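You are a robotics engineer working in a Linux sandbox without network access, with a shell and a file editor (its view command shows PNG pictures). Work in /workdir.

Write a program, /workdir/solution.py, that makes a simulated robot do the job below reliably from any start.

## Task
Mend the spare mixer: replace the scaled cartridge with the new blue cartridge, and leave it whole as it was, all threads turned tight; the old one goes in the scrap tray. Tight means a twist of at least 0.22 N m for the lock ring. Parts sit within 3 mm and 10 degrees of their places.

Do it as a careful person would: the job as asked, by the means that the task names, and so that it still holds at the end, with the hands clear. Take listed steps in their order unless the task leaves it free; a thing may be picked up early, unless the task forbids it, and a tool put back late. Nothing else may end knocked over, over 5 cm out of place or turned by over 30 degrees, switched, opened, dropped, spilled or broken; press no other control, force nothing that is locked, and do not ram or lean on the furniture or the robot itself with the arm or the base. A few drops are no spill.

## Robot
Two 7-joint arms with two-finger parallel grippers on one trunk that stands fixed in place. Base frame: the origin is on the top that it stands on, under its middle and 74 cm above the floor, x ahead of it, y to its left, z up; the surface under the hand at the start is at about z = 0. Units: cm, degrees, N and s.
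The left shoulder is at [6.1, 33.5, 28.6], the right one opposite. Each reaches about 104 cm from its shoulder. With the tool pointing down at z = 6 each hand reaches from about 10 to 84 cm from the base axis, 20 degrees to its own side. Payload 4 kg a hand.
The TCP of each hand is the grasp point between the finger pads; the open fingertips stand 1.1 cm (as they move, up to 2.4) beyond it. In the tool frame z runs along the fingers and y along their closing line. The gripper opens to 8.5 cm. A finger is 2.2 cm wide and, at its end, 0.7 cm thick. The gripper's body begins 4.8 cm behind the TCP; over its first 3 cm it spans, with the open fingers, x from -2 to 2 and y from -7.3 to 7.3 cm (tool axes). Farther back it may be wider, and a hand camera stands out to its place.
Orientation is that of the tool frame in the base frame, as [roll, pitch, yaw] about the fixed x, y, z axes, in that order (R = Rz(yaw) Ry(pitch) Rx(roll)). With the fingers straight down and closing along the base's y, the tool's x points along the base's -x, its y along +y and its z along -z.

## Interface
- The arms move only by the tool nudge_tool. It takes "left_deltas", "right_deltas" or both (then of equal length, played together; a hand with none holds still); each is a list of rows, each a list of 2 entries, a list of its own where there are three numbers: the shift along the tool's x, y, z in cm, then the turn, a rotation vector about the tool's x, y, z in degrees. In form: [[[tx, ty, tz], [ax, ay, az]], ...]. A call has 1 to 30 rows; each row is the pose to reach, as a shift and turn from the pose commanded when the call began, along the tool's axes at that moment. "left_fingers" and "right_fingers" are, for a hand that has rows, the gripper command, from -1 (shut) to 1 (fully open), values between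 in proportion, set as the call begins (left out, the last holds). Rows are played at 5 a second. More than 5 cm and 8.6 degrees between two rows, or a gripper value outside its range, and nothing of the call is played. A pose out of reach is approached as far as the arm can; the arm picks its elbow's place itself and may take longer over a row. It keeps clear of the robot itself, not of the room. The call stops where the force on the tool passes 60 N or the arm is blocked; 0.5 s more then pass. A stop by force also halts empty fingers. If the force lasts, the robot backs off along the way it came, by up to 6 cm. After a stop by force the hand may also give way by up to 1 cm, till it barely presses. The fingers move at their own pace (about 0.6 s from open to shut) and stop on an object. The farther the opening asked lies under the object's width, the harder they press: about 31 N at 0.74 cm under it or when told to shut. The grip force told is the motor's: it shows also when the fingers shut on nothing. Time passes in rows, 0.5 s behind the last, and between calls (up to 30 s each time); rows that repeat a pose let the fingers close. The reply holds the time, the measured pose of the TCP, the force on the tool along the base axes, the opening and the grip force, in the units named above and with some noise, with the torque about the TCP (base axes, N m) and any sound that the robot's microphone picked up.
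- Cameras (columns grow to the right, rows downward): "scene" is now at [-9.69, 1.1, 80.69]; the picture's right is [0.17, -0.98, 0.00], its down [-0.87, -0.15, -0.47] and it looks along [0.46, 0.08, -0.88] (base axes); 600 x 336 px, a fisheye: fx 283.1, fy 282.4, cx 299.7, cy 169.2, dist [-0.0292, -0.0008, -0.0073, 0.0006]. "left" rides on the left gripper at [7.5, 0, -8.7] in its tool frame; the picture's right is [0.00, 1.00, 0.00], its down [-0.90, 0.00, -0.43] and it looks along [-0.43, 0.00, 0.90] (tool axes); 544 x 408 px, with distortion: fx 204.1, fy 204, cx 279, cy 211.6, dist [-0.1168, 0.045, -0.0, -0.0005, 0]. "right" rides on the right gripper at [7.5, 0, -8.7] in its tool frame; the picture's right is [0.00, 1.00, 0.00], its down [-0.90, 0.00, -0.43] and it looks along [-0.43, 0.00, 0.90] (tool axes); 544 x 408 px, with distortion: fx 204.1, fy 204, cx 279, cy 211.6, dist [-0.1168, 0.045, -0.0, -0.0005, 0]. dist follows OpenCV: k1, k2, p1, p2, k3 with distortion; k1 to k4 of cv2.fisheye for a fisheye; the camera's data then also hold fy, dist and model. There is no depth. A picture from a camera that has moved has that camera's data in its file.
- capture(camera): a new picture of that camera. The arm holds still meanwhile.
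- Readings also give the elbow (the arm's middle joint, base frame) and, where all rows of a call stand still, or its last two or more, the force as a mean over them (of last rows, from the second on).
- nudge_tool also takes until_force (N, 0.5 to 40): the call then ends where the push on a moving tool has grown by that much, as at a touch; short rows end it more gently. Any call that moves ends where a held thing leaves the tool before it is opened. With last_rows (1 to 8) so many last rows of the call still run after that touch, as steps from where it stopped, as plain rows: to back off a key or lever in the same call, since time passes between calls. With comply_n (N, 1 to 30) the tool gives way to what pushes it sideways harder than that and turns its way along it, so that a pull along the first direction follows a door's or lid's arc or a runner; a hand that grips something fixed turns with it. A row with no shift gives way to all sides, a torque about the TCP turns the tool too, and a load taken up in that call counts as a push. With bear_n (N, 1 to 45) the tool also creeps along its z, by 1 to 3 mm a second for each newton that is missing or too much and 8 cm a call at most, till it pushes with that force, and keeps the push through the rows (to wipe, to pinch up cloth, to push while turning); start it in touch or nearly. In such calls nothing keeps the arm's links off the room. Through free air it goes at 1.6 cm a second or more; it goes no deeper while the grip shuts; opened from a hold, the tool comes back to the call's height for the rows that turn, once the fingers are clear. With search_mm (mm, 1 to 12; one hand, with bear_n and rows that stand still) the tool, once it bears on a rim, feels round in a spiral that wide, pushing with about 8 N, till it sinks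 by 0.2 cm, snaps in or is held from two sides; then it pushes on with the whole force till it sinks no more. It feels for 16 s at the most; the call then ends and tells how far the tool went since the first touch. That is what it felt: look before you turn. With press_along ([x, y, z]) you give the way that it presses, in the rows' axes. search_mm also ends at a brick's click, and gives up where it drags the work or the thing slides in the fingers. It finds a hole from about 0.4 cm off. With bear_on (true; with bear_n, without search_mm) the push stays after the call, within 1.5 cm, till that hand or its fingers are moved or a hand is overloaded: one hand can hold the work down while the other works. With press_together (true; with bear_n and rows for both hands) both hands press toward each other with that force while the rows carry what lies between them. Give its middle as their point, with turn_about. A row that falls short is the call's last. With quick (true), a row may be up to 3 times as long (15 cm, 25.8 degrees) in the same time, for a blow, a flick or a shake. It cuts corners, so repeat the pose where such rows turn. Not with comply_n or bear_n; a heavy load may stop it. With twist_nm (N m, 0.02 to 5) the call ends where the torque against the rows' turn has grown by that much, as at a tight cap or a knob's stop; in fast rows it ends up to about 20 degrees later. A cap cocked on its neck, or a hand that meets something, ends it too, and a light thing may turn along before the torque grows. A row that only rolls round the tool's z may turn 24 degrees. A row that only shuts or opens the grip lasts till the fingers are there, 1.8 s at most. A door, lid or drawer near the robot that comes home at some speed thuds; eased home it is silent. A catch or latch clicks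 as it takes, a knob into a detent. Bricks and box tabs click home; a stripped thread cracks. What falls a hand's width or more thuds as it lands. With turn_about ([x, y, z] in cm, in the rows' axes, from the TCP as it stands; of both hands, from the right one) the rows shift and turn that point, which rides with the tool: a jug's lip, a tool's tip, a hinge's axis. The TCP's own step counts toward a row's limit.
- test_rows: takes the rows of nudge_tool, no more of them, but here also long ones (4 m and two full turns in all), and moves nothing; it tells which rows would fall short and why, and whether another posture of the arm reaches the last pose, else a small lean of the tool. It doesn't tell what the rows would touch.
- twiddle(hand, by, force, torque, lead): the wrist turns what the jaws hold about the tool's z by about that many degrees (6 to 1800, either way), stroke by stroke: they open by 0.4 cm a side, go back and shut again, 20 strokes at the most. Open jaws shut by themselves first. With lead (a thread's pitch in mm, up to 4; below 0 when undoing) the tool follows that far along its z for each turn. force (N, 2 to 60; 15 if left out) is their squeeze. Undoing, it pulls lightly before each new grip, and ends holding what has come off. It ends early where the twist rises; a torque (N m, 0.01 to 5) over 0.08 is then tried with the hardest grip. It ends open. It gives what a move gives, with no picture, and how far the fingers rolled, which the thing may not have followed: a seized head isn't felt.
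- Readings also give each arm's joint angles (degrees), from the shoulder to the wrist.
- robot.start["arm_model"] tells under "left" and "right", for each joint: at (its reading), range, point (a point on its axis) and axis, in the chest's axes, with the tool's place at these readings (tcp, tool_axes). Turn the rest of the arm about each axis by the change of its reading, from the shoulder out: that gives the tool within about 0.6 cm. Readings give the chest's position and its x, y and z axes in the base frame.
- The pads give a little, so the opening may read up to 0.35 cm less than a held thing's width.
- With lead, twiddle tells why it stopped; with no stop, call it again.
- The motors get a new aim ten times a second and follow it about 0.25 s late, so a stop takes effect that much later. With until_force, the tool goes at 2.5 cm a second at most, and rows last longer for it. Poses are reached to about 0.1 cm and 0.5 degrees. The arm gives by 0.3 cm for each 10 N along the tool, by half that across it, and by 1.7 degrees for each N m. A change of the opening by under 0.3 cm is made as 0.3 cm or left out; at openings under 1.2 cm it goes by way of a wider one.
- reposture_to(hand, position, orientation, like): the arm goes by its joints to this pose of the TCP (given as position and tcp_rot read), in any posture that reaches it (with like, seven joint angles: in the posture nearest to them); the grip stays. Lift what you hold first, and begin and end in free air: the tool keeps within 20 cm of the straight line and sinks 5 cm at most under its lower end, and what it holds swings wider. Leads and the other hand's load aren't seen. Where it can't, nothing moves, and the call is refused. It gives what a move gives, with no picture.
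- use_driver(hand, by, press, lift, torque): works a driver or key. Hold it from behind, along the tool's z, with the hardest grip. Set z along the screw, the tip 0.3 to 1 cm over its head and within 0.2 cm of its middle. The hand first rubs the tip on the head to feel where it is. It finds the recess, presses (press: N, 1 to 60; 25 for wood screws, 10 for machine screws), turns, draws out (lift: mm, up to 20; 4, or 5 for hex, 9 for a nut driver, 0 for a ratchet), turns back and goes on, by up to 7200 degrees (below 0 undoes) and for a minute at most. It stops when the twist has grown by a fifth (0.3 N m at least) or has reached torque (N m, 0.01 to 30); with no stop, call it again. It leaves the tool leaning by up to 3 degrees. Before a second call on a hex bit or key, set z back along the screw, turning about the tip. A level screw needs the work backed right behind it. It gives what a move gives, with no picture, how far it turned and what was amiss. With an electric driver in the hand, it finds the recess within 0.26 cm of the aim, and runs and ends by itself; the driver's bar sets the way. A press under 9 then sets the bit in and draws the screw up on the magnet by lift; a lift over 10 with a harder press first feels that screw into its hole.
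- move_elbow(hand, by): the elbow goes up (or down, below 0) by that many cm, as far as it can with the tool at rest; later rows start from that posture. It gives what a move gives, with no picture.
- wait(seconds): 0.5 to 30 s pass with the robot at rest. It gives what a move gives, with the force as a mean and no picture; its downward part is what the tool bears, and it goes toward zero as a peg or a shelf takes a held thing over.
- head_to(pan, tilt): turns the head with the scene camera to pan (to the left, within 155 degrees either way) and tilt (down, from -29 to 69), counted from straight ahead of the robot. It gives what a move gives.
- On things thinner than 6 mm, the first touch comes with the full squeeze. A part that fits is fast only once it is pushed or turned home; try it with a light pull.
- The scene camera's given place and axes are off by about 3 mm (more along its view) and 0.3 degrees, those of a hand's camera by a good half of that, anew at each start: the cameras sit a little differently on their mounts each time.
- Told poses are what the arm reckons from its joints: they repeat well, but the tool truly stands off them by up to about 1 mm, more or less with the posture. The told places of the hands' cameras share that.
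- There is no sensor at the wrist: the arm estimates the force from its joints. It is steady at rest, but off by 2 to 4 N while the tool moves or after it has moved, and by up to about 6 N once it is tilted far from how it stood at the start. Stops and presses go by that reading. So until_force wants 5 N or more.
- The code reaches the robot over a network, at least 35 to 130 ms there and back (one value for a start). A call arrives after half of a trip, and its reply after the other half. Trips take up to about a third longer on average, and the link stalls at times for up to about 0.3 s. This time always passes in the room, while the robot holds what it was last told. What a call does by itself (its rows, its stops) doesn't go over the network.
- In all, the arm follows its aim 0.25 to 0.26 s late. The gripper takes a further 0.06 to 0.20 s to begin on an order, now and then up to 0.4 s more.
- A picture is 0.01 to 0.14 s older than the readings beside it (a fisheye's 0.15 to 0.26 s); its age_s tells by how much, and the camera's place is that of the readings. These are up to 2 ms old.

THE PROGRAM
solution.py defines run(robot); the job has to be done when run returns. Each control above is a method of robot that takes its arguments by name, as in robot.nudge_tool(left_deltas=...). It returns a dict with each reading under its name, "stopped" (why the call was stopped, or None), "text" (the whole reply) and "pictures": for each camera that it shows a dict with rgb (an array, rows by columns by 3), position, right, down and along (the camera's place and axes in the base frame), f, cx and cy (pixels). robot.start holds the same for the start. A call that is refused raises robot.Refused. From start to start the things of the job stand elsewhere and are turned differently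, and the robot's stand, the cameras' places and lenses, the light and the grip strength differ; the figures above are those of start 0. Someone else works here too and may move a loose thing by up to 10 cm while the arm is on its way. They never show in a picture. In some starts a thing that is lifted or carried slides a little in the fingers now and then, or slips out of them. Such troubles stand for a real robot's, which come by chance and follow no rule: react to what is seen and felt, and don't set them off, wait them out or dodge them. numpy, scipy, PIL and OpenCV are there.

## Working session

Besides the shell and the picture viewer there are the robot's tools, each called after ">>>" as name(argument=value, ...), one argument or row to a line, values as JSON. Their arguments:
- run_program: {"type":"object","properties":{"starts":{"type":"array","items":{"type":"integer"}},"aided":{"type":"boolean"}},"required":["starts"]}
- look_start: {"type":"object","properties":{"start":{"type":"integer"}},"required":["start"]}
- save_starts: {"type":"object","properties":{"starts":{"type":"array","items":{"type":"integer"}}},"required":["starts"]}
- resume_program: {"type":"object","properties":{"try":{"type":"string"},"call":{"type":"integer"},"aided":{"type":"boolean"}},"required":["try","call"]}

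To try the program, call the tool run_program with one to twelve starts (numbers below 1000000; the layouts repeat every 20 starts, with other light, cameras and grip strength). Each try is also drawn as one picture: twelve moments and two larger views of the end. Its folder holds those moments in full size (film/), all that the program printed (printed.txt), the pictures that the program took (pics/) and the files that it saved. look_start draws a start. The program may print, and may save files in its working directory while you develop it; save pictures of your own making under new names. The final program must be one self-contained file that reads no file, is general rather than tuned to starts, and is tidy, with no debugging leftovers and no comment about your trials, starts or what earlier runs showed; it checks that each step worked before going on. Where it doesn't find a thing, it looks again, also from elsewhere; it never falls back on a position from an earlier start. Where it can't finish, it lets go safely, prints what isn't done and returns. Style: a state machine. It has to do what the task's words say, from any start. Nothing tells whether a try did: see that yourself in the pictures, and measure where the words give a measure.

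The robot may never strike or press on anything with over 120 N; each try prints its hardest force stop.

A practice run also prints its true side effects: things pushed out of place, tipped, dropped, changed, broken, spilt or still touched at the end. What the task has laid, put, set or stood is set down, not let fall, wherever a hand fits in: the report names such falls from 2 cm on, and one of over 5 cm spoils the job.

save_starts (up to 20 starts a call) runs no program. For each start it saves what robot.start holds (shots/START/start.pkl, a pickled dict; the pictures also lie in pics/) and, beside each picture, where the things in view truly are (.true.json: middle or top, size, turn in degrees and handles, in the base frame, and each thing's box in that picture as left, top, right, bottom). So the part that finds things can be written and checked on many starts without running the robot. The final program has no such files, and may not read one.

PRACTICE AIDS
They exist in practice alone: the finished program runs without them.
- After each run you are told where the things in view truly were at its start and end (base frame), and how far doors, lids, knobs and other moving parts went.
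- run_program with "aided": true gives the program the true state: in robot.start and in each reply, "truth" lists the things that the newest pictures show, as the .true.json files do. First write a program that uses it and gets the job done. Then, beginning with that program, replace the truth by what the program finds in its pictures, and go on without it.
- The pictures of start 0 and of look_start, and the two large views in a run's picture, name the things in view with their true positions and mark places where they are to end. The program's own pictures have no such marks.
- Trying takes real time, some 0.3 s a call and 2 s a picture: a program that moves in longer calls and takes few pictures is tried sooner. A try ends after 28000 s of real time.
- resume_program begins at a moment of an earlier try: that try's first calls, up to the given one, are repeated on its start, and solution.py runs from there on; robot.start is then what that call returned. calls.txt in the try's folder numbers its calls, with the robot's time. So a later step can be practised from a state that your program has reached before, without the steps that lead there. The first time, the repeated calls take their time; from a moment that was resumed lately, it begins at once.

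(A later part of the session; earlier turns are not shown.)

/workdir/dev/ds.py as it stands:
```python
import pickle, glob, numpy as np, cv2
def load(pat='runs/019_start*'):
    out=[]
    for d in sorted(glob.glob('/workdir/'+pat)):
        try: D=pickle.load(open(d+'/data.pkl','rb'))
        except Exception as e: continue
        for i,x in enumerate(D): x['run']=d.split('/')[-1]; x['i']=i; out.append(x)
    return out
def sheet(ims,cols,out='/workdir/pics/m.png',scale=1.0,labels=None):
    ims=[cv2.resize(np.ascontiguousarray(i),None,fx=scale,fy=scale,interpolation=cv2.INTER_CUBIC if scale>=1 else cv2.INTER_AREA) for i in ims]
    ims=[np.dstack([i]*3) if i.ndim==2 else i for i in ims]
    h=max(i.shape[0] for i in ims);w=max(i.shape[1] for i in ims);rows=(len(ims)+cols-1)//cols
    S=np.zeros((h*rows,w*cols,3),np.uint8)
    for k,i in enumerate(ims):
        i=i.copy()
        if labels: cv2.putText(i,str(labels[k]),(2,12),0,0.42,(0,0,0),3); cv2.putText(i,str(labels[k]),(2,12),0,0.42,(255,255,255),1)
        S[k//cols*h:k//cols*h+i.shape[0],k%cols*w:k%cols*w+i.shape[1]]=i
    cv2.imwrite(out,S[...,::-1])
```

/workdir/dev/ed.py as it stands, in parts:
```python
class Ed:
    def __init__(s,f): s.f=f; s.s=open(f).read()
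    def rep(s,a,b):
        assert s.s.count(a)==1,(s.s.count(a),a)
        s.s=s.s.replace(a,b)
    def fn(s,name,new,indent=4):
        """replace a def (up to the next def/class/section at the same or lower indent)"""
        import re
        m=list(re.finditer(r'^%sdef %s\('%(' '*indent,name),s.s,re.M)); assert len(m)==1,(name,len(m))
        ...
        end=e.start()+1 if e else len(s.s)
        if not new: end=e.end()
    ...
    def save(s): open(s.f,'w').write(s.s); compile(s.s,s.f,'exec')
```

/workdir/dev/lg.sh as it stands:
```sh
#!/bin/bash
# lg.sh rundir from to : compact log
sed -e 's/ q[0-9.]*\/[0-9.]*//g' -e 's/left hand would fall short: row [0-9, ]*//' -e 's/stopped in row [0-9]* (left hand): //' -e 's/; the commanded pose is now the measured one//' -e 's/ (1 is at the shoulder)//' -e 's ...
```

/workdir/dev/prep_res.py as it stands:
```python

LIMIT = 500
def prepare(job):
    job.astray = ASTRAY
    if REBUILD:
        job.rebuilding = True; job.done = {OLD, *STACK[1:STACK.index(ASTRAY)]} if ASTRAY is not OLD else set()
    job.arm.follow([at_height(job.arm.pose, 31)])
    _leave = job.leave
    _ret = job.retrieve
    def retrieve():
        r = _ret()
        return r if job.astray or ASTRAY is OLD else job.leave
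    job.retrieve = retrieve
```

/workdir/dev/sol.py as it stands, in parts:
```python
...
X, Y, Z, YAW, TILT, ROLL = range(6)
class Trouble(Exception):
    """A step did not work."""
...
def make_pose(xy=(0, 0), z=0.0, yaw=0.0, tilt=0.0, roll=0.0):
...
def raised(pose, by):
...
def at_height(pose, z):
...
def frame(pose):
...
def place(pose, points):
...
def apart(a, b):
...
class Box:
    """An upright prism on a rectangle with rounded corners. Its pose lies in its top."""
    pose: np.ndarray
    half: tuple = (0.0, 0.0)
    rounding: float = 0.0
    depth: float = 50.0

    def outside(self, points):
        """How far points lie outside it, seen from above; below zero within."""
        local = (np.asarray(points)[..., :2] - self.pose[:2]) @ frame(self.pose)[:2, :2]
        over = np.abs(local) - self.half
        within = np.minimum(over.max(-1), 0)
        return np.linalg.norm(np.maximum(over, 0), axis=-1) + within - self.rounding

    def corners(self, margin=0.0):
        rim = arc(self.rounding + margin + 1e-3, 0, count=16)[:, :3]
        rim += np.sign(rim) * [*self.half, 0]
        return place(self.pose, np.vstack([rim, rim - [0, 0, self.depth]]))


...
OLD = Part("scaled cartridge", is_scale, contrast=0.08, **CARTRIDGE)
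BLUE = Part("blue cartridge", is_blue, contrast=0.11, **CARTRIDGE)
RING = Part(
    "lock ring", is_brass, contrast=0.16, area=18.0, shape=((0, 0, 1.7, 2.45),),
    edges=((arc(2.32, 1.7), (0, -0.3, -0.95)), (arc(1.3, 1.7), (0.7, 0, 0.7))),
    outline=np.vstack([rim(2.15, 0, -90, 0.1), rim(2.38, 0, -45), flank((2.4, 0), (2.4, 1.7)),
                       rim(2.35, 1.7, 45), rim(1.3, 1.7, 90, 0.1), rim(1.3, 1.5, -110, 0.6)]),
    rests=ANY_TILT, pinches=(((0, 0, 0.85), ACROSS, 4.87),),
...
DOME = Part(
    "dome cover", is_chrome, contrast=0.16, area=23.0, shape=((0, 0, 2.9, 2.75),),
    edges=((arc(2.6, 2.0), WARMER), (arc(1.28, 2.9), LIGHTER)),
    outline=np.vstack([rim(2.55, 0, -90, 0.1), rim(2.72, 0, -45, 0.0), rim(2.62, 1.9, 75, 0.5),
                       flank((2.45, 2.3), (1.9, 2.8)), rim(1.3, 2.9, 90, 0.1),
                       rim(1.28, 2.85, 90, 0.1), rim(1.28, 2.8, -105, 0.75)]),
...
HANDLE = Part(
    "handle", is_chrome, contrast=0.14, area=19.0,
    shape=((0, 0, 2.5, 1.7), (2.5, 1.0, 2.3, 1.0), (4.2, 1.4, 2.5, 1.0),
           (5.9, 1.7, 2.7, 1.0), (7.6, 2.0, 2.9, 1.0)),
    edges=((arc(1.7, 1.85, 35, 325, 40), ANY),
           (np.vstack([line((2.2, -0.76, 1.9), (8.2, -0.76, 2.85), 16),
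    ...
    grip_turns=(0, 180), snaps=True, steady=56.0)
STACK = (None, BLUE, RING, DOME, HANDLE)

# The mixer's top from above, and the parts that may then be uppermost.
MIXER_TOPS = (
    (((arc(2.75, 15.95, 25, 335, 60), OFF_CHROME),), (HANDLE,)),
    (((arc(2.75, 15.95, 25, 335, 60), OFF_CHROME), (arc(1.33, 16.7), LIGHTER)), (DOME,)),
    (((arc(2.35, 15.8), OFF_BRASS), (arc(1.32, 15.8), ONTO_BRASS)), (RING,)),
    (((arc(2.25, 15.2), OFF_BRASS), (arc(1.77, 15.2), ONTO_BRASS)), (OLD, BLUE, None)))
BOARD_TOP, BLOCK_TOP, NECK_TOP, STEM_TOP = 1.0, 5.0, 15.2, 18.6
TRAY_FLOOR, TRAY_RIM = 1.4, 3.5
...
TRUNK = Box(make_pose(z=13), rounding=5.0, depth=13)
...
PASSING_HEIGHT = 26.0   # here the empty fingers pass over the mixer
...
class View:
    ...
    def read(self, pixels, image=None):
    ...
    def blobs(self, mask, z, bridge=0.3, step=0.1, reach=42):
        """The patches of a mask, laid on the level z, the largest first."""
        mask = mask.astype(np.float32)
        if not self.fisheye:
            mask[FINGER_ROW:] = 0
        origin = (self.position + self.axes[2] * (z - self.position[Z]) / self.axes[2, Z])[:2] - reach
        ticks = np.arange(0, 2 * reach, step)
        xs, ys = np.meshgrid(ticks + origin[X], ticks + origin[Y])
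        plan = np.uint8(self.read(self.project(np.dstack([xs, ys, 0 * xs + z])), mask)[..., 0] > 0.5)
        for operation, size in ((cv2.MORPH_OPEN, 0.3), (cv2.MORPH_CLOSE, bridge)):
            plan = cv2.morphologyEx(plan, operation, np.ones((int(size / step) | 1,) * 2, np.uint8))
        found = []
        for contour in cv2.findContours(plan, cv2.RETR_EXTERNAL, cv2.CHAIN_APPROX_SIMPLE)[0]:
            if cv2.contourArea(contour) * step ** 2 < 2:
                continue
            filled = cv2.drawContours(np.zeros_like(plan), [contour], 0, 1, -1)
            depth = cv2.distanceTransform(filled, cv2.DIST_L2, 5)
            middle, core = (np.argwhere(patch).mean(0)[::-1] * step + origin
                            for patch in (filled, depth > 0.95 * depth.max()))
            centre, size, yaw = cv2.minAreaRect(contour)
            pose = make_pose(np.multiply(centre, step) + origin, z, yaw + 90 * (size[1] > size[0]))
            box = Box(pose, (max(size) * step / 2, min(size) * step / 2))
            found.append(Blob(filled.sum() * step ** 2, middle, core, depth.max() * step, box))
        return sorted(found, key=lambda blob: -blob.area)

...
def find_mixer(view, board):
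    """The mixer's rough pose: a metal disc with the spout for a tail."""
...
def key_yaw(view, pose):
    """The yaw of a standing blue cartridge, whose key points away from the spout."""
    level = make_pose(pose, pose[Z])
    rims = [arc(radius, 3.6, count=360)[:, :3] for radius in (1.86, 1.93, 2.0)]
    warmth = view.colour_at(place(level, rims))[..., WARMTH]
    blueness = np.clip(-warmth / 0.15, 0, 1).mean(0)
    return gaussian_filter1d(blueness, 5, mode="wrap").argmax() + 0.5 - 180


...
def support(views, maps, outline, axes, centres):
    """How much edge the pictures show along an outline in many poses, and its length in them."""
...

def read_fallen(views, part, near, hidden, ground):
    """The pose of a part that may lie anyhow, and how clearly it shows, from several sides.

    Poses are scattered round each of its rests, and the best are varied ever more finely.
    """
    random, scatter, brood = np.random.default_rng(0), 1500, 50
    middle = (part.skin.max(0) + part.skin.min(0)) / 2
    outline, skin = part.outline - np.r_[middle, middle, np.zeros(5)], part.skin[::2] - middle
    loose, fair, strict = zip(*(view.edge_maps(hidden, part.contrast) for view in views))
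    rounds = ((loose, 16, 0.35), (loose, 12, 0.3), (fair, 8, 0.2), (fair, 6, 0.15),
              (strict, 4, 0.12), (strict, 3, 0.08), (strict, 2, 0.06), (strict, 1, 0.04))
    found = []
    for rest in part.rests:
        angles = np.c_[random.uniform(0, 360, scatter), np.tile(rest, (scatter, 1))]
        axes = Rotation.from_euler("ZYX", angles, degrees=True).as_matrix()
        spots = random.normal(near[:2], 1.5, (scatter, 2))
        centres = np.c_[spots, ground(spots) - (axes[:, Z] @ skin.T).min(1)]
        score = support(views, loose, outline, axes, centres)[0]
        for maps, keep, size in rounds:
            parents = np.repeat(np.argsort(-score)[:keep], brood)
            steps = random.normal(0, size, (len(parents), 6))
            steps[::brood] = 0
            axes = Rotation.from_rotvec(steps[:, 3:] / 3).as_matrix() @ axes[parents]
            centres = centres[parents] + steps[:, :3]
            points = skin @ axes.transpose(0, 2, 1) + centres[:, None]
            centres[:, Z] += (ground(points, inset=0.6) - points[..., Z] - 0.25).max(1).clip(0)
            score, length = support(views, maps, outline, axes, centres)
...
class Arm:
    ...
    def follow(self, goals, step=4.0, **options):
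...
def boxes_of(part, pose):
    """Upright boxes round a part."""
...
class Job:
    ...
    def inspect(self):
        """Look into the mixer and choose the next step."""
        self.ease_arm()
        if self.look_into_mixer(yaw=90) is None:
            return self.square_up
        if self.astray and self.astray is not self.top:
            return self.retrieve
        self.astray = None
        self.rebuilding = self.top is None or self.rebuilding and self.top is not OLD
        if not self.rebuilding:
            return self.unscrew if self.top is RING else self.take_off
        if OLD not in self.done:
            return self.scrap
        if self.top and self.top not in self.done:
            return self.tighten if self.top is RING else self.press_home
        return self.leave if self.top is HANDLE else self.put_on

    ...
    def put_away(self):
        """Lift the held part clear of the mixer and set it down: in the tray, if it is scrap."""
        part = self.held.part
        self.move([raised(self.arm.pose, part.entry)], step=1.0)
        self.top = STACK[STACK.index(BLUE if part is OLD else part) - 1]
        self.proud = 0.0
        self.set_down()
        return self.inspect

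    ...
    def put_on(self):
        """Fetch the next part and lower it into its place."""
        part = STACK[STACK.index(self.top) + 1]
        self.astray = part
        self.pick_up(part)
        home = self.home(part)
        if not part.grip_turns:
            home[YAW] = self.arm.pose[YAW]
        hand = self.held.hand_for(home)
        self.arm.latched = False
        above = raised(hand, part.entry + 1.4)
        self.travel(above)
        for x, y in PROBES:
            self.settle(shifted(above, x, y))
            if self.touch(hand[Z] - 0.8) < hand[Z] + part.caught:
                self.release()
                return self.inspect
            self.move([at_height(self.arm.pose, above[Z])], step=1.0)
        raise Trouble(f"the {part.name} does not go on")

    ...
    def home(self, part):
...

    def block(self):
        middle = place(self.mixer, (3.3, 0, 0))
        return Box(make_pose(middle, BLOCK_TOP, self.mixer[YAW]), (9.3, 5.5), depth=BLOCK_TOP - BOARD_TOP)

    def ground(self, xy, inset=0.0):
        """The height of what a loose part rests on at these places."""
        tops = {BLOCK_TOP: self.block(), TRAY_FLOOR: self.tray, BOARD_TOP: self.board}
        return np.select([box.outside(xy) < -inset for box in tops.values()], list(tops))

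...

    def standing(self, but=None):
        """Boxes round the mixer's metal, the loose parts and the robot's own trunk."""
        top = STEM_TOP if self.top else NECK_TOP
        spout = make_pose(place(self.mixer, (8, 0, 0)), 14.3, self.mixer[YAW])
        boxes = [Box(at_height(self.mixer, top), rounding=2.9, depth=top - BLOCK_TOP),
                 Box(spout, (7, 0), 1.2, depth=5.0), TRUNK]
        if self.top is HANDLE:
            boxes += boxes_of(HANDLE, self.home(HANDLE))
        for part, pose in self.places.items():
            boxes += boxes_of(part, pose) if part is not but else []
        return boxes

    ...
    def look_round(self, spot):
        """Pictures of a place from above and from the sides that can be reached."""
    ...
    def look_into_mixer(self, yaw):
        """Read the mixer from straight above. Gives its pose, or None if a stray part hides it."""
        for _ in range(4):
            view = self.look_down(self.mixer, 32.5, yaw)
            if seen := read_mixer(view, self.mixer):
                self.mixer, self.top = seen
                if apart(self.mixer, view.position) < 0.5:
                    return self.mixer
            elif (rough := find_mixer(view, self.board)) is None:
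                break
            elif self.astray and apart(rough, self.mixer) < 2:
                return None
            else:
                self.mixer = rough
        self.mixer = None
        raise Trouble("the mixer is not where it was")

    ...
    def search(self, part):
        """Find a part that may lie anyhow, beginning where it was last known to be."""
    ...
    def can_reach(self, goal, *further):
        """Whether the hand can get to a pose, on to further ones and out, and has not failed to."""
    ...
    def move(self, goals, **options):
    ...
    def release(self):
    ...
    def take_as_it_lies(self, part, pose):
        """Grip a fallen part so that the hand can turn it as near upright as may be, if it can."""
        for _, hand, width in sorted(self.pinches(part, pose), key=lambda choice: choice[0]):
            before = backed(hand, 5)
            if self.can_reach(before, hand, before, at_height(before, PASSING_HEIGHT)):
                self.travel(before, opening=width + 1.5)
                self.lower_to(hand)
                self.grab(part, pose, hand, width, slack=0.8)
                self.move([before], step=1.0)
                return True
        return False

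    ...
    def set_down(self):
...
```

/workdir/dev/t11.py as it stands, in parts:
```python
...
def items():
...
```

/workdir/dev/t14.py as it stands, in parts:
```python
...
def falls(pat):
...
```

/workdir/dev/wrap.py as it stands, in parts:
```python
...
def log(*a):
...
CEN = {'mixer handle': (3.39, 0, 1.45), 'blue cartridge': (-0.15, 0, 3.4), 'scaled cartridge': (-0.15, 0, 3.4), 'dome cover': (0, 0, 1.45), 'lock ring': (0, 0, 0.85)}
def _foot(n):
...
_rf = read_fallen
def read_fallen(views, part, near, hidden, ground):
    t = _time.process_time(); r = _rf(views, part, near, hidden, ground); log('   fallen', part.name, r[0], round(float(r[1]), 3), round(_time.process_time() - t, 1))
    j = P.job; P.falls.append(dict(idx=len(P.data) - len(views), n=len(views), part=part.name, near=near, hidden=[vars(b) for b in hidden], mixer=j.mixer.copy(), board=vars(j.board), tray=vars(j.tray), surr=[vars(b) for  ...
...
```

>>> run_program(
  starts=[1,9,10,13,15,14],
  aided=true,
)

```text
start 1: the program ran to its end; ended at 1124 s after 659 calls; force stops 0; side effects: mixer worn was dropped, not set down; mixer ring was dropped, not set down; mixer lever was dropped, not set down; picture: runs/042_start1/film.png
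truly, at the start (base frame, cm): blue cartridge middle [34.6, 26.5, 4.4], turned -15.0 degrees; dome cover middle [35.1, -1.5, 15.3], turned -90.0 degrees; mixer handle middle [35.1, 1.9, 18.5], turned -90.0 degrees; mixer scrap top [39.6, -19.5, 1.4], turned -90.0 degrees; spare mixer middle [35.1, 3.4, 8.1], turned -90.0 degrees; tidy tray middle [56.6, -14.0, 78.2], turned -90.0 degrees; tidy parts board middle [59.1, -14.0, 78.7], turned -90.0 degrees; mixer parts board middle [33.6, 1.0, 0.5], turned -90.0 degrees; sponge cradle middle [53.1, -34.0, 79.1], turned -95.0 degrees; scrap tray middle [39.6, -19.5, 2.3], turned -90.0 degrees
truly, at the end (base frame, cm): dome cover middle [35.1, -1.6, 15.3], turned -90.0 degrees; mixer handle middle [35.1, 1.8, 18.5], turned -89.0 degrees; scaled cartridge middle [40.5, -20.6, 3.4], turned 90.0 degrees; mixer scrap top [40.3, -20.7, 1.4], turned -89.0 degrees; spare mixer middle [35.1, 3.3, 8.1], turned -90.0 degrees; mixer parts board middle [33.6, 1.0, 0.5], turned -90.0 degrees; scrap tray middle [40.3, -20.7, 2.3], turned -89.0 degrees; mixer leaflet middle [62.1, -22.8, 13.3], turned -93.0 degrees
put_away: the handle has slipped
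put_away: the dome cover has slipped
put_away: the lock ring has slipped
put_away: the scaled cartridge has slipped
The mixer is mended.

start 9: the program ran to its end; ended at 693 s after 508 calls; force stops 0; side effects: none; picture: runs/042_start9/film.png
truly, at the start (base frame, cm): blue cartridge middle [26.0, 17.7, 4.4], turned 86.0 degrees; dome cover middle [30.1, -6.5, 15.3], turned -90.0 degrees; mixer handle middle [30.1, -3.1, 18.5], turned -90.0 degrees; mixer scrap top [34.6, -24.5, 1.4], turned -90.0 degrees; spare mixer middle [30.1, -1.6, 8.1], turned -90.0 degrees; mixer parts board middle [28.6, -4.0, 0.5], turned -90.0 degrees; scrap tray middle [34.6, -24.5, 2.3], turned -90.0 degrees; mixer leaflet middle [55.0, -25.1, 13.3], turned -87.0 degrees; tidy parts board middle [54.1, -19.0, 78.7], turned -90.0 degrees
truly, at the end (base frame, cm): blue cartridge middle [33.0, 11.6, 4.4], turned 85.0 degrees; lock ring middle [20.0, 11.3, 1.9], turned 149.0 degrees; dome cover middle [18.7, -19.9, 2.5], turned -104.0 degrees; mixer handle middle [17.4, -9.2, 1.9], turned 137.0 degrees; scaled cartridge middle [29.8, -4.8, 17.3], turned -98.0 degrees; mixer scrap top [34.6, -24.5, 1.4], turned -90.0 degrees; mixer leaflet middle [55.0, -25.1, 13.3], turned -87.0 degrees; spare mixer middle [30.1, -1.6, 8.1], turned -90.0 degrees; scrap tray middle [34.6, -24.5, 2.3], turned -90.0 degrees; mixer parts board middle [28.6, -4.0, 0.5], turned -90.0 degrees; tidy parts board middle [54.1, -19.0, 78.7], turned -90.0 degrees
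put_away: the handle has slipped
put_away: the dome cover has slipped
put_away: the lock ring has slipped
put_away: the scaled cartridge has slipped
inspect: the mixer is not where it was
survey: the mixer or the tray is not to be seen
survey: the mixer or the tray is not to be seen
survey: the mixer or the tray is not to be seen
survey: the mixer or the tray is not to be seen
survey: the mixer or the tray is not to be seen
survey: the mixer or the tray is not to be seen
Not done: scaled cartridge, blue cartridge, lock ring, dome cover, handle not in place.

start 10: the program ran to its end; ended at 482 s after 377 calls; force stops 0; side effects: none; picture: runs/042_start10/film.png
truly, at the start (base frame, cm): blue cartridge middle [30.0, 28.0, 4.4], turned -21.0 degrees; dome cover middle [30.1, 3.5, 15.3], turned -90.0 degrees; mixer handle middle [30.1, 6.9, 18.5], turned -90.0 degrees; mixer scrap top [34.6, -14.5, 1.4], turned -90.0 degrees; mixer leaflet middle [56.1, -14.1, 13.3], turned -96.0 degrees; scrap tray middle [34.6, -14.5, 2.3], turned -90.0 degrees; spare mixer middle [30.1, 8.4, 8.1], turned -90.0 degrees; mixer parts board middle [28.6, 6.0, 0.5], turned -90.0 degrees
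truly, at the end (base frame, cm): blue cartridge middle [30.0, 28.0, 4.4], turned -21.0 degrees; lock ring middle [24.6, -7.4, 1.9], turned -34.0 degrees; dome cover middle [18.4, -6.6, 2.5], turned -90.0 degrees; mixer handle middle [18.9, 3.9, 1.9], turned 86.0 degrees; scaled cartridge middle [30.6, 1.7, 18.6], turned -90.0 degrees; mixer scrap top [34.6, -14.5, 1.4], turned -90.0 degrees; mixer leaflet middle [56.1, -14.1, 13.3], turned -96.0 degrees; spare mixer middle [30.1, 8.3, 8.1], turned -90.0 degrees; scrap tray middle [34.6, -14.5, 2.3], turned -90.0 degrees; mixer parts board middle [28.6, 6.0, 0.5], turned -90.0 degrees; tidy parts board middle [54.1, -9.0, 78.7], turned -90.0 degrees
put_away: the handle has slipped
put_away: the dome cover has slipped
put_away: the lock ring has slipped
put_away: the scaled cartridge has slipped
inspect: the mixer is not where it was
survey: the mixer or the tray is not to be seen
survey: the mixer or the tray is not to be seen
survey: the mixer or the tray is not to be seen
survey: the mixer or the tray is not to be seen
survey: the mixer or the tray is not to be seen
survey: the mixer or the tray is not to be seen
Not done: scaled cartridge, blue cartridge, lock ring, dome cover, handle not in place.

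start 13: the program ran to its end; ended at 767 s after 539 calls; force stops 0; side effects: none; picture: runs/042_start13/film.png
truly, at the start (base frame, cm): blue cartridge middle [30.0, 28.3, 4.4], turned 145.0 degrees; dome cover middle [35.1, -1.5, 15.3], turned -90.0 degrees; mixer handle middle [35.1, 1.9, 18.5], turned -90.0 degrees; mixer scrap top [39.6, -19.5, 1.4], turned -90.0 degrees; spare mixer middle [35.1, 3.4, 8.1], turned -90.0 degrees; scrap tray middle [39.6, -19.5, 2.3], turned -90.0 degrees; mixer parts board middle [33.6, 1.0, 0.5], turned -90.0 degrees; mixer leaflet middle [59.5, -34.1, 13.3], turned -88.0 degrees; tidy tray middle [56.6, -14.0, 78.2], turned -90.0 degrees
truly, at the end (base frame, cm): blue cartridge middle [30.0, 28.3, 4.4], turned 145.0 degrees; lock ring middle [41.0, 23.6, 1.9], turned 131.0 degrees; dome cover middle [24.5, -10.8, 2.5], turned -94.0 degrees; mixer handle middle [25.3, 15.8, 1.9], turned 62.0 degrees; scaled cartridge middle [34.6, -0.2, 17.6], turned -93.0 degrees; mixer scrap top [40.2, -19.7, 1.4], turned -90.0 degrees; spare mixer middle [35.1, 3.4, 8.1], turned -90.0 degrees; mixer leaflet middle [59.5, -34.1, 13.3], turned -88.0 degrees; scrap tray middle [40.2, -19.7, 2.3], turned -90.0 degrees; mixer parts board middle [33.6, 1.0, 0.5], turned -90.0 degrees; tidy parts board middle [59.1, -14.0, 78.7], turned -90.0 degrees
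put_away: the handle has slipped
put_away: the dome cover has slipped
put_away: the lock ring has slipped
retrieve: the hand falls short
put_away: the scaled cartridge has slipped
inspect: the mixer is not where it was
survey: the mixer or the tray is not to be seen
survey: the mixer or the tray is not to be seen
survey: the mixer or the tray is not to be seen
survey: the mixer or the tray is not to be seen
survey: the mixer or the tray is not to be seen
survey: the mixer or the tray is not to be seen
Not done: scaled cartridge, blue cartridge, lock ring, dome cover, handle not in place.

start 15: the program ran to its end; ended at 503 s after 376 calls; force stops 0; side effects: none; picture: runs/042_start15/film.png
truly, at the start (base frame, cm): blue cartridge middle [35.5, 35.0, 4.4], turned 178.0 degrees; dome cover middle [35.1, 8.5, 15.3], turned -90.0 degrees; mixer handle middle [35.1, 11.9, 18.5], turned -90.0 degrees; mixer scrap top [39.6, -9.5, 1.4], turned -90.0 degrees; spare mixer middle [35.1, 13.4, 8.1], turned -90.0 degrees; scrap tray middle [39.6, -9.5, 2.3], turned -90.0 degrees; mixer parts board middle [33.6, 11.0, 0.5], turned -90.0 degrees; mixer leaflet middle [62.2, -22.9, 13.3], turned -93.0 degrees; tidy tray middle [56.6, -4.0, 78.2], turned -90.0 degrees; tidy parts board middle [59.1, -4.0, 78.7], turned -90.0 degrees
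truly, at the end (base frame, cm): blue cartridge middle [35.5, 35.1, 4.4], turned 178.0 degrees; lock ring middle [35.1, 8.6, 14.9], turned -89.0 degrees; dome cover middle [35.1, 7.9, 17.1], turned -80.0 degrees; mixer handle middle [26.7, -3.1, 1.9], turned 120.0 degrees; scaled cartridge middle [35.1, 8.5, 15.2], turned -90.0 degrees; mixer scrap top [39.6, -9.4, 1.4], turned -90.0 degrees; spare mixer middle [35.1, 13.5, 8.1], turned -90.0 degrees; mixer parts board middle [33.6, 11.1, 0.5], turned -90.0 degrees; mixer leaflet middle [62.2, -22.9, 13.3], turned -93.0 degrees; scrap tray middle [39.6, -9.4, 2.3], turned -90.0 degrees
put_away: the handle has slipped
retrieve: nothing is felt under the hand
put_away: the dome cover has slipped
square_up: the dome cover sits askew on the mixer
square_up: the dome cover sits askew on the mixer
square_up: the dome cover sits askew on the mixer
square_up: the dome cover sits askew on the mixer
square_up: the dome cover sits askew on the mixer
square_up: the dome cover sits askew on the mixer
Not done: scaled cartridge, blue cartridge, lock ring, dome cover, handle not in place.

start 14: the program ran to its end; ended at 1048 s after 843 calls; force stops 0; side effects: none; picture: runs/042_start14/film.png
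truly, at the start (base frame, cm): blue cartridge middle [31.4, 18.3, 4.4], turned 126.0 degrees; dome cover middle [30.1, -6.5, 15.3], turned -90.0 degrees; mixer handle middle [30.1, -3.1, 18.5], turned -90.0 degrees; mixer scrap top [34.6, -24.5, 1.4], turned -90.0 degrees; mixer leaflet middle [55.5, -35.7, 13.3], turned -96.0 degrees; spare mixer middle [30.1, -1.6, 8.1], turned -90.0 degrees; scrap tray middle [34.6, -24.5, 2.3], turned -90.0 degrees; mixer parts board middle [28.6, -4.0, 0.5], turned -90.0 degrees; tidy parts board middle [54.1, -19.0, 78.7], turned -90.0 degrees; tidy tray middle [51.6, -19.0, 78.2], turned -90.0 degrees
truly, at the end (base frame, cm): blue cartridge middle [31.4, 18.4, 4.4], turned 126.0 degrees; lock ring middle [19.9, -6.9, 1.9], turned 108.0 degrees; dome cover middle [19.9, 9.6, 2.5], turned -90.0 degrees; mixer handle middle [19.4, -21.7, 1.9], turned 74.0 degrees; scaled cartridge middle [29.5, -4.9, 17.2], turned -126.0 degrees; mixer scrap top [34.6, -24.5, 1.4], turned -90.0 degrees; spare mixer middle [30.1, -1.6, 8.1], turned -90.0 degrees; scrap tray middle [34.6, -24.5, 2.3], turned -90.0 degrees; mixer leaflet middle [55.5, -35.7, 13.3], turned -96.0 degrees; mixer parts board middle [28.6, -4.0, 0.5], turned -90.0 degrees
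put_away: the handle has slipped
put_away: the dome cover has slipped
put_away: the lock ring has slipped
retrieve: the lock ring has slipped
retrieve: the fingers hold 0.0 cm, not 4.9
put_away: the scaled cartridge has slipped
inspect: the mixer is not where it was
survey: the mixer or the tray is not to be seen
survey: the mixer or the tray is not to be seen
survey: the mixer or the tray is not to be seen
survey: the mixer or the tray is not to be seen
survey: the mixer or the tray is not to be seen
survey: the mixer or the tray is not to be seen
Not done: scaled cartridge, blue cartridge, lock ring, dome cover, handle not in place.
```

```bash
cd /workdir/dev; export OMP_NUM_THREADS=1 OPENBLAS_NUM_THREADS=1; for s in 9 10 13 14; do ./lg.sh 042_start$s 1 3000 200 | grep -A6 -E "INJECT scaled" | cut -c1-130; done;  ./lg.sh 042_start15 1 3000 200 | grep -A22 -E "INJECT dome" | cut -c1-150; python3 - <<'E'
from ds import *
import re
ims=[];lab=[]
for r in ('042_start9','042_start10','042_start13','042_start14','042_start15'):
    L=open('/workdir/runs/%s/log.txt'%r).read()
    c=int(re.search(r'INJECT %s.*?INSPECT call (\d+)'%('dome' if r.endswith('15') else 'scaled'),L,re.S).group(1))
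    D=[x for x in load('runs/'+r) if x['call']>=c][:6]
    for x in D[:2]:
        ims.append(x['pic']['rgb'][20:260,150:410]); lab.append((r,x['call']))
sheet(ims,4,scale=1.3,labels=lab)
E
```

```text
 INJECT scaled cartridge [ 0.14 -0.65 25.66]
 !! INHAND 492.8 scaled cartridge [-3.59 0.64 4.38] tilt 57 [29.8, -4.8, 17.3] op 1.87
 ## put_away: the scaled cartridge has slipped
RECOVER call 314 t 494.3 None
INSPECT call 317 t 498.5 None
 ## inspect: the mixer is not where it was
RECOVER call 320 t 500.4 None
 INJECT scaled cartridge [ 0.43 -1.68 25.64]
 !! INHAND 288.9 scaled cartridge [-1.05 0.16 3.09] tilt 0 [30.6, 1.7, 18.6] op 1.87
 ## put_away: the scaled cartridge has slipped
RECOVER call 183 t 290.4 None
INSPECT call 186 t 294.3 None
 ## inspect: the mixer is not where it was
RECOVER call 189 t 296.1 None
 INJECT scaled cartridge [ 0.19 -0.57 25.6 ]
 !! INHAND 574.8 scaled cartridge [-3.03 1.02 4.16] tilt 37 [34.6, -0.2, 17.6] op 1.86
 ## put_away: the scaled cartridge has slipped
RECOVER call 345 t 576.3 None
INSPECT call 348 t 580.4 None
 ## inspect: the mixer is not where it was
RECOVER call 351 t 582.2 None
 INJECT scaled cartridge [ 0.12 -0.56 25.66]
 !! INHAND 830.5 scaled cartridge [-3.47 1.17 4.6 ] tilt 61 [29.5, -4.9, 17.2] op 1.93
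 ## put_away: the scaled cartridge has slipped
RECOVER call 646 t 832.1 None
INSPECT call 649 t 836.1 None
 ## inspect: the mixer is not where it was
RECOVER call 652 t 838.0 None
 INJECT dome cover [-0.54 -1. 23.74]
 !! INHAND 285.4 dome cover [-1.44 -0.67 5.61] tilt 25 [34.8, 7.8, 17.1] op 6.51
 ## put_away: the dome cover has slipped
RECOVER call 238 t 287.2 lock ring
INSPECT call 242 t 292.8 lock ring
 look_into_mixer None lock ring
SQUARE_UP call 245 t 294.7 lock ring
 release [35.13 8.57 22.07 89.2 0.1 -0.2 ]
 release [ 35.02 8.5 22.13 179.9 0.4 0.1 ]
 look_into_mixer None lock ring
 ## square_up: the dome cover sits askew on the mixer
RECOVER call 262 t 321.9 lock ring
INSPECT call 266 t 327.4 lock ring
 look_into_mixer None lock ring
SQUARE_UP call 269 t 329.6 lock ring
 release [35.05 8.48 22.13 89.4 -0.1 -0. ]
 release [ 35.05 8.5 22.06 179.4 0.2 -0.1 ]
 look_into_mixer None lock ring
 ## square_up: the dome cover sits askew on the mixer
RECOVER call 282 t 354.1 lock ring
INSPECT call 286 t 359.5 lock ring
 look_into_mixer None lock ring
SQUARE_UP call 289 t 362.6 lock ring
```

View /workdir/pics/m.png

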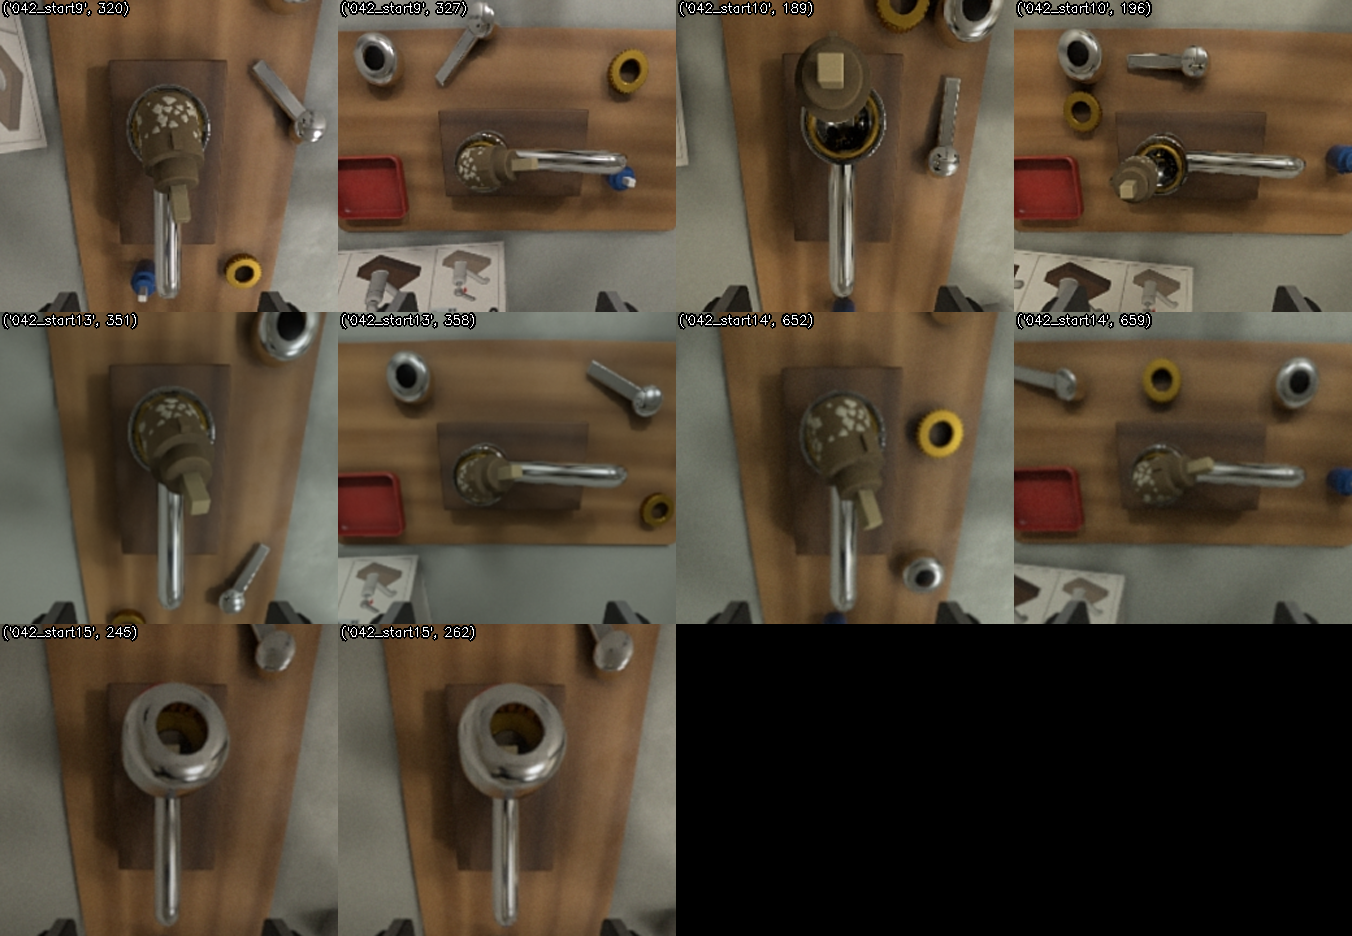

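```bash
cd /workdir/dev; cat > e20.py <<'E'
from ed import Ed
e=Ed('sol.py')
e.fn('square_up','''    def lift_off(self):
        """Take away a part that has fallen askew onto the mixer."""
        part, spot = self.astray, at_height(self.mixer, NECK_TOP)
        pose, clarity = read_fallen(self.look_round(spot), part, spot, [], self.ground, rise=3.0)
        self.places[part] = pose
        if clarity < 0.11 or not self.take_as_it_lies(part, pose):
            raise Trouble(f"the {part.name} cannot be taken off the mixer")
        self.set_down()
        return self.inspect
''')
e.rep("return self.square_up","return self.lift_off")
e.rep('''            elif (rough := find_mixer(view, self.board)) is None:
                break
            elif self.astray and apart(rough, self.mixer) < 2:
                return None
            else:
                self.mixer = rough
''','''                continue
            rough = find_mixer(view, self.board)
            if self.astray and (rough is None or apart(rough, self.mixer) < 3):
                return None
            if rough is None:
                break
            self.mixer = rough
''')
e.rep("def read_fallen(views, part, near, hidden, ground):","def read_fallen(views, part, near, hidden, ground, rise=0.0):")
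e.rep("    Poses are scattered round each of its rests, and the best are varied ever more finely.\n","    Poses are scattered round each of its rests, up to `rise` above the ground,\n    and the best are varied ever more finely.\n")
e.rep('''        score = support(views, loose, outline, axes, centres)[0]
''','''        centres[:, Z] += np.linspace(0, rise, scatter)
        score = support(views, loose, outline, axes, centres)[0]
''')
e.rep('''        tops = {BLOCK_TOP: self.block(), TRAY_FLOOR: self.tray, BOARD_TOP: self.board}
''','''        tops = {DOME.seat: self.body(), BLOCK_TOP: self.block(), TRAY_FLOOR: self.tray, BOARD_TOP: self.board}
''')
e.rep('''    def block(self):''','''    def body(self):
        return Box(at_height(self.mixer, NECK_TOP), rounding=2.9, depth=NECK_TOP - BLOCK_TOP)

    def block(self):''')
e.fn('standing','''    def standing(self, but=None):
        """Boxes round the mixer's metal, the parts on it and off it, and the robot's own trunk."""
        spout = make_pose(place(self.mixer, (8, 0, 0)), 14.3, self.mixer[YAW])
        boxes = [self.body(), Box(spout, (7, 0), 1.2, depth=5.0), TRUNK]
        for part in STACK[1:level_of(self.top) + 1]:
            boxes += boxes_of(part, self.home(part))
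        for part, pose in self.places.items():
            boxes += boxes_of(part, pose) if part is not but else []
        return boxes
''')
e.rep('''STACK = (None, BLUE, RING, DOME, HANDLE)
''','''STACK = (None, BLUE, RING, DOME, HANDLE)


def level_of(part):
    return STACK.index(BLUE if part is OLD else part)

''')
e.rep("STACK[STACK.index(BLUE if part is OLD else part) - 1]","STACK[level_of(part) - 1]")
e.rep("STACK[STACK.index(self.top) + 1]","STACK[level_of(self.top) + 1]")
e.rep("BOARD_TOP, BLOCK_TOP, NECK_TOP, STEM_TOP = 1.0, 5.0, 15.2, 18.6","BOARD_TOP, BLOCK_TOP, NECK_TOP = 1.0, 5.0, 15.2")
e.rep('''            if self.can_reach(before, hand, before, at_height(before, PASSING_HEIGHT)):
''','''            after = raised(hand, 5) if pose[Z] > 2 * BLOCK_TOP else before
            if self.can_reach(before, hand, after, at_height(after, PASSING_HEIGHT)):
''')
e.rep('''                self.move([before], step=1.0)
''','''                if self.arm.follow([after], step=0.5, until_force=10):
                    self.release()
                    raise Trouble(f"the {part.name} is stuck")
''')
e.save()
e=Ed('wrap.py')
e.rep("square_up","lift_off")
e.rep("def read_fallen(views, part, near, hidden, ground):","def read_fallen(views, part, near, hidden, ground, **k):")
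e.rep("r = _rf(views, part, near, hidden, ground); log('   fallen', part.name, r[0], round(float(r[1]), 3), round(_time.process_time() - t, 1))","r = _rf(views, part, near, hidden, ground, **k); log('   fallen', part.name, r[0], round(float(r[1]), 3), round(_time.process_time() - t, 1)); k and log('   perch mid', place(r[0], CEN[part.name.replace('handle', 'mixer handle')]), 'lean', np.degrees(np.arccos(frame(r[0])[2, 2])).round(), 'TRUE', [P.T.get(part.name.replace('handle', 'mixer handle'), {}).get(k) for k in ('centre', 'yaw', 'tilt')])")
e.save()
E
python3 e20.py
cat > res.py <<'E'
# res.py RUN PART TOP : dev build for resuming with the job's knowledge of that run restored
import sys,pickle,re
run,part,top=sys.argv[1:4]
d=pickle.load(open('/workdir/runs/%s/falls.pkl'%run,'rb'))[-1]
D=pickle.load(open('/workdir/runs/%s/data.pkl'%run,'rb'))[-1]
def box(b): return "Box(np.array(%s), %s, %s, %s)"%([float(x) for x in b['pose']],tuple(float(x) for x in b['half']),b['rounding'],b['depth'])
L=open('/workdir/runs/%s/log.txt'%run).read()
src='''
LIMIT = 500
def prepare(job):
    job.board, job.tray, job.surroundings = %s, %s, [%s]
    job.mixer, job.top, job.astray = np.array(%s), %s, %s
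    job.gain, job.camera_error = np.array(%s), np.array(%s)
    for p in (HANDLE, DOME, RING, BLUE):
        n = p.name.replace('handle', 'mixer handle')
        if p is not job.astray and n in P.T and P.T[n]['centre'][2] < 8: job.places[p] = _foot(n)
    job.find_work = job.inspect
    job.take_off = job.unscrew = job.put_on = job.leave
    %s
'''%(box(d['board']),box(d['tray']),', '.join(box(b) for b in d['surr']),d['mixer'].tolist(),top,part,D['gain'].tolist(),D['err'].tolist(),' '.join(sys.argv[4:]))
open('/workdir/solution.py','w').write(open('sol.py').read()+open('wrap.py').read()+src)
E
python3 res.py 042_start10 OLD None
```

```text
(no output)
```

>>> resume_program(
  try="042_start10",
  call=186,
  aided=true,
)

```text
start 10: the program ran to its end; ended at 302 s after 8 calls; force stops 0; side effects: none; picture: runs/043_start10/film.png
truly, at the start (base frame, cm): blue cartridge middle [30.0, 28.0, 4.4], turned -21.0 degrees; dome cover middle [30.1, 3.5, 15.3], turned -90.0 degrees; mixer handle middle [30.1, 6.9, 18.5], turned -90.0 degrees; mixer scrap top [34.6, -14.5, 1.4], turned -90.0 degrees; mixer leaflet middle [56.1, -14.1, 13.3], turned -96.0 degrees; scrap tray middle [34.6, -14.5, 2.3], turned -90.0 degrees; spare mixer middle [30.1, 8.4, 8.1], turned -90.0 degrees; mixer parts board middle [28.6, 6.0, 0.5], turned -90.0 degrees
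truly, at the end (base frame, cm): blue cartridge middle [30.0, 28.0, 4.4], turned -21.0 degrees; lock ring middle [24.6, -7.4, 1.9], turned -34.0 degrees; dome cover middle [18.4, -6.6, 2.5], turned -90.0 degrees; mixer handle middle [18.9, 3.9, 1.9], turned 86.0 degrees; scaled cartridge middle [30.6, 1.7, 18.6], turned -90.0 degrees; mixer scrap top [34.6, -14.5, 1.4], turned -90.0 degrees; spare mixer middle [30.1, 8.3, 8.1], turned -90.0 degrees; mixer parts board middle [28.6, 6.0, 0.5], turned -90.0 degrees; scrap tray middle [34.6, -14.5, 2.3], turned -90.0 degrees; mixer leaflet middle [56.1, -14.1, 13.3], turned -96.0 degrees
Not done: scaled cartridge, blue cartridge, lock ring, dome cover, handle not in place.
```

```bash
cd /workdir/dev; ./lg.sh 043_start10 1 30 200; python3 res.py 042_start9 OLD None
```

```text
INSPECT call 0 t 294.3 None
 look_into_mixer [30.12 3.45 0. 88.87 0. 0. ] scaled cartridge err [0.02 0.02] -1.1 tilt 0
LEAVE call 3 t 296.1 scaled cartridge
 ## Not done: scaled cartridge, blue cartridge, lock ring, dome cover, handle not in place.
END 8 302.4 [('blue cartridge', [30.0, 28.0, 4.4], -21.0, 0), ('dome cover', [18.4, -6.6, 2.5], -90.0, 0), ('mixer handle', [18.9, 3.9, 1.9], 86.0, 19), ('spare mixer', [30.1, 8.3, 8.1], -90.0, 0), ('
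```

>>> resume_program(
  try="042_start9",
  call=317,
  aided=true,
)

```text
start 9: the program ran to its end; ended at 628 s after 111 calls; force stops 0; side effects: none; picture: runs/044_start9/film.png
truly, at the start (base frame, cm): blue cartridge middle [26.0, 17.7, 4.4], turned 86.0 degrees; dome cover middle [30.1, -6.5, 15.3], turned -90.0 degrees; mixer handle middle [30.1, -3.1, 18.5], turned -90.0 degrees; mixer scrap top [34.6, -24.5, 1.4], turned -90.0 degrees; spare mixer middle [30.1, -1.6, 8.1], turned -90.0 degrees; mixer parts board middle [28.6, -4.0, 0.5], turned -90.0 degrees; scrap tray middle [34.6, -24.5, 2.3], turned -90.0 degrees; mixer leaflet middle [55.0, -25.1, 13.3], turned -87.0 degrees; tidy parts board middle [54.1, -19.0, 78.7], turned -90.0 degrees
truly, at the end (base frame, cm): blue cartridge middle [33.0, 11.6, 4.4], turned 85.0 degrees; lock ring middle [20.0, 11.3, 1.9], turned 149.0 degrees; dome cover middle [18.7, -19.9, 2.5], turned -104.0 degrees; mixer handle middle [17.4, -9.2, 1.9], turned 137.0 degrees; scaled cartridge middle [35.0, -24.1, 3.3], turned 180.0 degrees; mixer scrap top [34.8, -24.5, 1.4], turned -90.0 degrees; spare mixer middle [30.1, -1.6, 8.1], turned -90.0 degrees; mixer parts board middle [28.6, -4.0, 0.5], turned -90.0 degrees; scrap tray middle [34.8, -24.5, 2.3], turned -90.0 degrees; mixer leaflet middle [55.0, -25.1, 13.3], turned -87.0 degrees
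Not done: blue cartridge, lock ring, dome cover, handle not in place.
```

```bash
cd /workdir/dev; ./lg.sh 044_start9 1 30 200; python3 res.py 040_start1 DOME RING
```

```text
INSPECT call 0 t 498.5 None
 look_into_mixer None None
LIFT_OFF call 3 t 500.4 None
 fallen scaled cartridge [ 30.06 -7.71 15.19 79.11 64.27 -16.67] 0.214 3.9
 perch mid [29.65 -4.7 16.74] lean 65.0 TRUE [[29.8, -4.8, 17.3], -98.0, 57]
 grab scaled cartridge [ 29.81 -5.75 17.55 280.8 0.1 0. ] [ 1.96 -0.1 -2.28] 3.43
 !! INHAND 545.1 scaled cartridge [0.06 0.07 0. ] tilt 82 [34.9, -23.7, 8.8] op 3.43
 touch 4.31 lowest 0.4 true-believed [-2.46 1.49 0.03 41.53 1.21] off axis 
 !! MOVED 553.4 scaled cartridge [34.9, -23.8, 3.7] -142.0 -> [35.0, -23.8, 3.3] 180.0 90
 release [ 34.81 -22.68 8.35 269.7 -24.7 0.1 ]
INSPECT call 31 t 554.6 None
 look_into_mixer [30.02 -6.5 0. 89.02 0. 0. ] None err [-0.08 -0.03] -1.0 tilt 0
RETRIEVE call 35 t 562.7 None
 unreachable (row 3: joint 4, 6 at its end; short by 5.1 cm and 14.0 degrees; no clear posture reaches 
    (+31)
 fallen scaled cartridge [ 34.93 -27.21 3.03 11.39 76.83 -79.43] 0.349 3.2
 search scaled cartridge [ 34.93 -27.21 3.03 11.39 76.83 -79.43] TRUE [[35.0, -23.8, 3.3], 180.0, 90]
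 grab scaled cartridge [ 34.92 -25.01 4.53 270.2 0. 0.1 ] [ 2.2 0.02 -1.53] 3.41
 touch 4.56 lowest 0.58 true-believed [ -3.31 4.07 0.15 -12.17 14.73] off axis 
 !! MOVED 606.8 scaled cartridge [34.9, -24.0, 3.3] 168.0 -> [35.0, -24.1, 3.3] 180.0 90
 release [ 34.86 -24.92 9.02 269.2 -2.3 -0.2 ]
INSPECT call 96 t 608.0 None
 look_into_mixer [30.04 -6.53 0. 89.43 0. 0. ] None err [-0.06 -0.06] -0.6 tilt 0
SCRAP call 100 t 615.6 None
INSPECT call 103 t 618.3 None
 look_into_mixer [30.03 -6.54 0. 89.23 0. 0. ] None err [-0.07 -0.07] -0.8 tilt 0
LEAVE call 106 t 621.0 None
 ## Not done: blue cartridge, lock ring, dome cover, handle not in place.
END 111 627.5 [('blue cartridge', [33.0, 11.6, 4.4], 85.0, 0), ('dome cover', [18.7, -19.9, 2.5], -104.0, 0), ('mixer handle', [17.4, -9.2, 1.9], 137.0, 19), ('spare mixer', [30.1, -1.6, 8.1], -90.0, 
```

>>> resume_program(
  try="040_start1",
  call=86,
  aided=true,
)

```text
start 1: the program ran to its end; ended at 246 s after 78 calls; force stops 0; side effects: none; picture: runs/045_start1/film.png
truly, at the start (base frame, cm): blue cartridge middle [34.6, 26.5, 4.4], turned -15.0 degrees; dome cover middle [35.1, -1.5, 15.3], turned -90.0 degrees; mixer handle middle [35.1, 1.9, 18.5], turned -90.0 degrees; mixer scrap top [39.6, -19.5, 1.4], turned -90.0 degrees; spare mixer middle [35.1, 3.4, 8.1], turned -90.0 degrees; tidy tray middle [56.6, -14.0, 78.2], turned -90.0 degrees; tidy parts board middle [59.1, -14.0, 78.7], turned -90.0 degrees; mixer parts board middle [33.6, 1.0, 0.5], turned -90.0 degrees; sponge cradle middle [53.1, -34.0, 79.1], turned -95.0 degrees; scrap tray middle [39.6, -19.5, 2.3], turned -90.0 degrees
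truly, at the end (base frame, cm): blue cartridge middle [34.6, 26.5, 4.4], turned -15.0 degrees; lock ring middle [35.1, -1.5, 14.9], turned -90.0 degrees; dome cover middle [29.0, -21.8, 2.5], turned -58.0 degrees; mixer handle middle [26.0, -7.0, 1.9], turned -91.0 degrees; scaled cartridge middle [35.1, -1.7, 15.2], turned -90.0 degrees; mixer scrap top [39.6, -19.5, 1.4], turned -90.0 degrees; spare mixer middle [35.1, 3.3, 8.1], turned -90.0 degrees; mixer parts board middle [33.6, 1.0, 0.5], turned -90.0 degrees; scrap tray middle [39.6, -19.5, 2.3], turned -90.0 degrees; mixer leaflet middle [62.1, -22.8, 13.3], turned -93.0 degrees
Not done: scaled cartridge, blue cartridge, lock ring, dome cover, handle not in place.
```

```bash
cd /workdir/dev; ./lg.sh 045_start1 1 30 200
```

```text
INSPECT call 0 t 131.2 lock ring
 look_into_mixer None lock ring
LIFT_OFF call 3 t 133.3 lock ring
 fallen dome cover [ 35.28 -1.79 15.83 246.85 23.87 5.06] 0.308 3.3
 perch mid [34.94 -2.28 17.15] lean 24.0 TRUE [[34.8, -2.2, 17.1], -88.0, 26]
 !! MOVED 167.9 dome cover [34.8, -2.2, 17.1] -88.0 -> [34.7, -2.5, 17.2] -95.0 22
 grab dome cover [34.98 -2.12 18.26 51. 0.2 0.1 ] [ 0.51 0.03 -2.43] 5.42
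 !! INHAND 176.3 dome cover [0.04 0.08 0.02] tilt 2 [25.3, -18.7, 7.6] op 5.42
 touch 3.38 lowest -0.51 true-believed [ -0.04 -0.37 0.11 -162.55 0.57] off axis 
 release [ 25.3 -15.89 7.45 90.1 24.2 -0.2 ]
INSPECT call 33 t 185.5 lock ring
 look_into_mixer [35.16 -1.52 0. 89.1 0. 0. ] lock ring err [0.06 0.05] -0.9 tilt 0
RETRIEVE call 37 t 190.4 lock ring
 unreachable (row 3: the arm would meet the other arm; short by 13.5 cm and 0.0 degrees; no clear posture reaches the last pose f
 fallen dome cover [ 25.53 -18.91 1.05 189.75 1.84 4.21] 0.377 3.1
 search dome cover [ 25.53 -18.91 1.05 189.75 1.84 4.21] TRUE [[25.4, -18.7, 2.5], -58.0, 0]
 !! MOVED 232.2 dome cover [25.4, -18.7, 2.5] -58.0 -> [29.0, -21.8, 2.5] -58.0 0
 measure dome cover [ 29.06 -21.81 1. -72.34 0. 0. ] err [ 0.06 -0.01] 165.7 tilt 0
 stands_ready True
INSPECT call 69 t 234.3 lock ring
 look_into_mixer [35.13 -1.52 0. 89.44 0. 0. ] lock ring err [0.03 0.05] -0.6 tilt 0
LEAVE call 73 t 238.8 lock ring
 ## Not done: scaled cartridge, blue cartridge, lock ring, dome cover, handle not in place.
END 78 245.4 [('blue cartridge', [34.6, 26.5, 4.4], -15.0, 0), ('dome cover', [29.0, -21.8, 2.5], -58.0, 0), ('mixer handle', [26.0, -7.0, 1.9], -91.0, 19), ('spare mixer', [35.1, 3.3, 8.1], -90.0, 0)
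```

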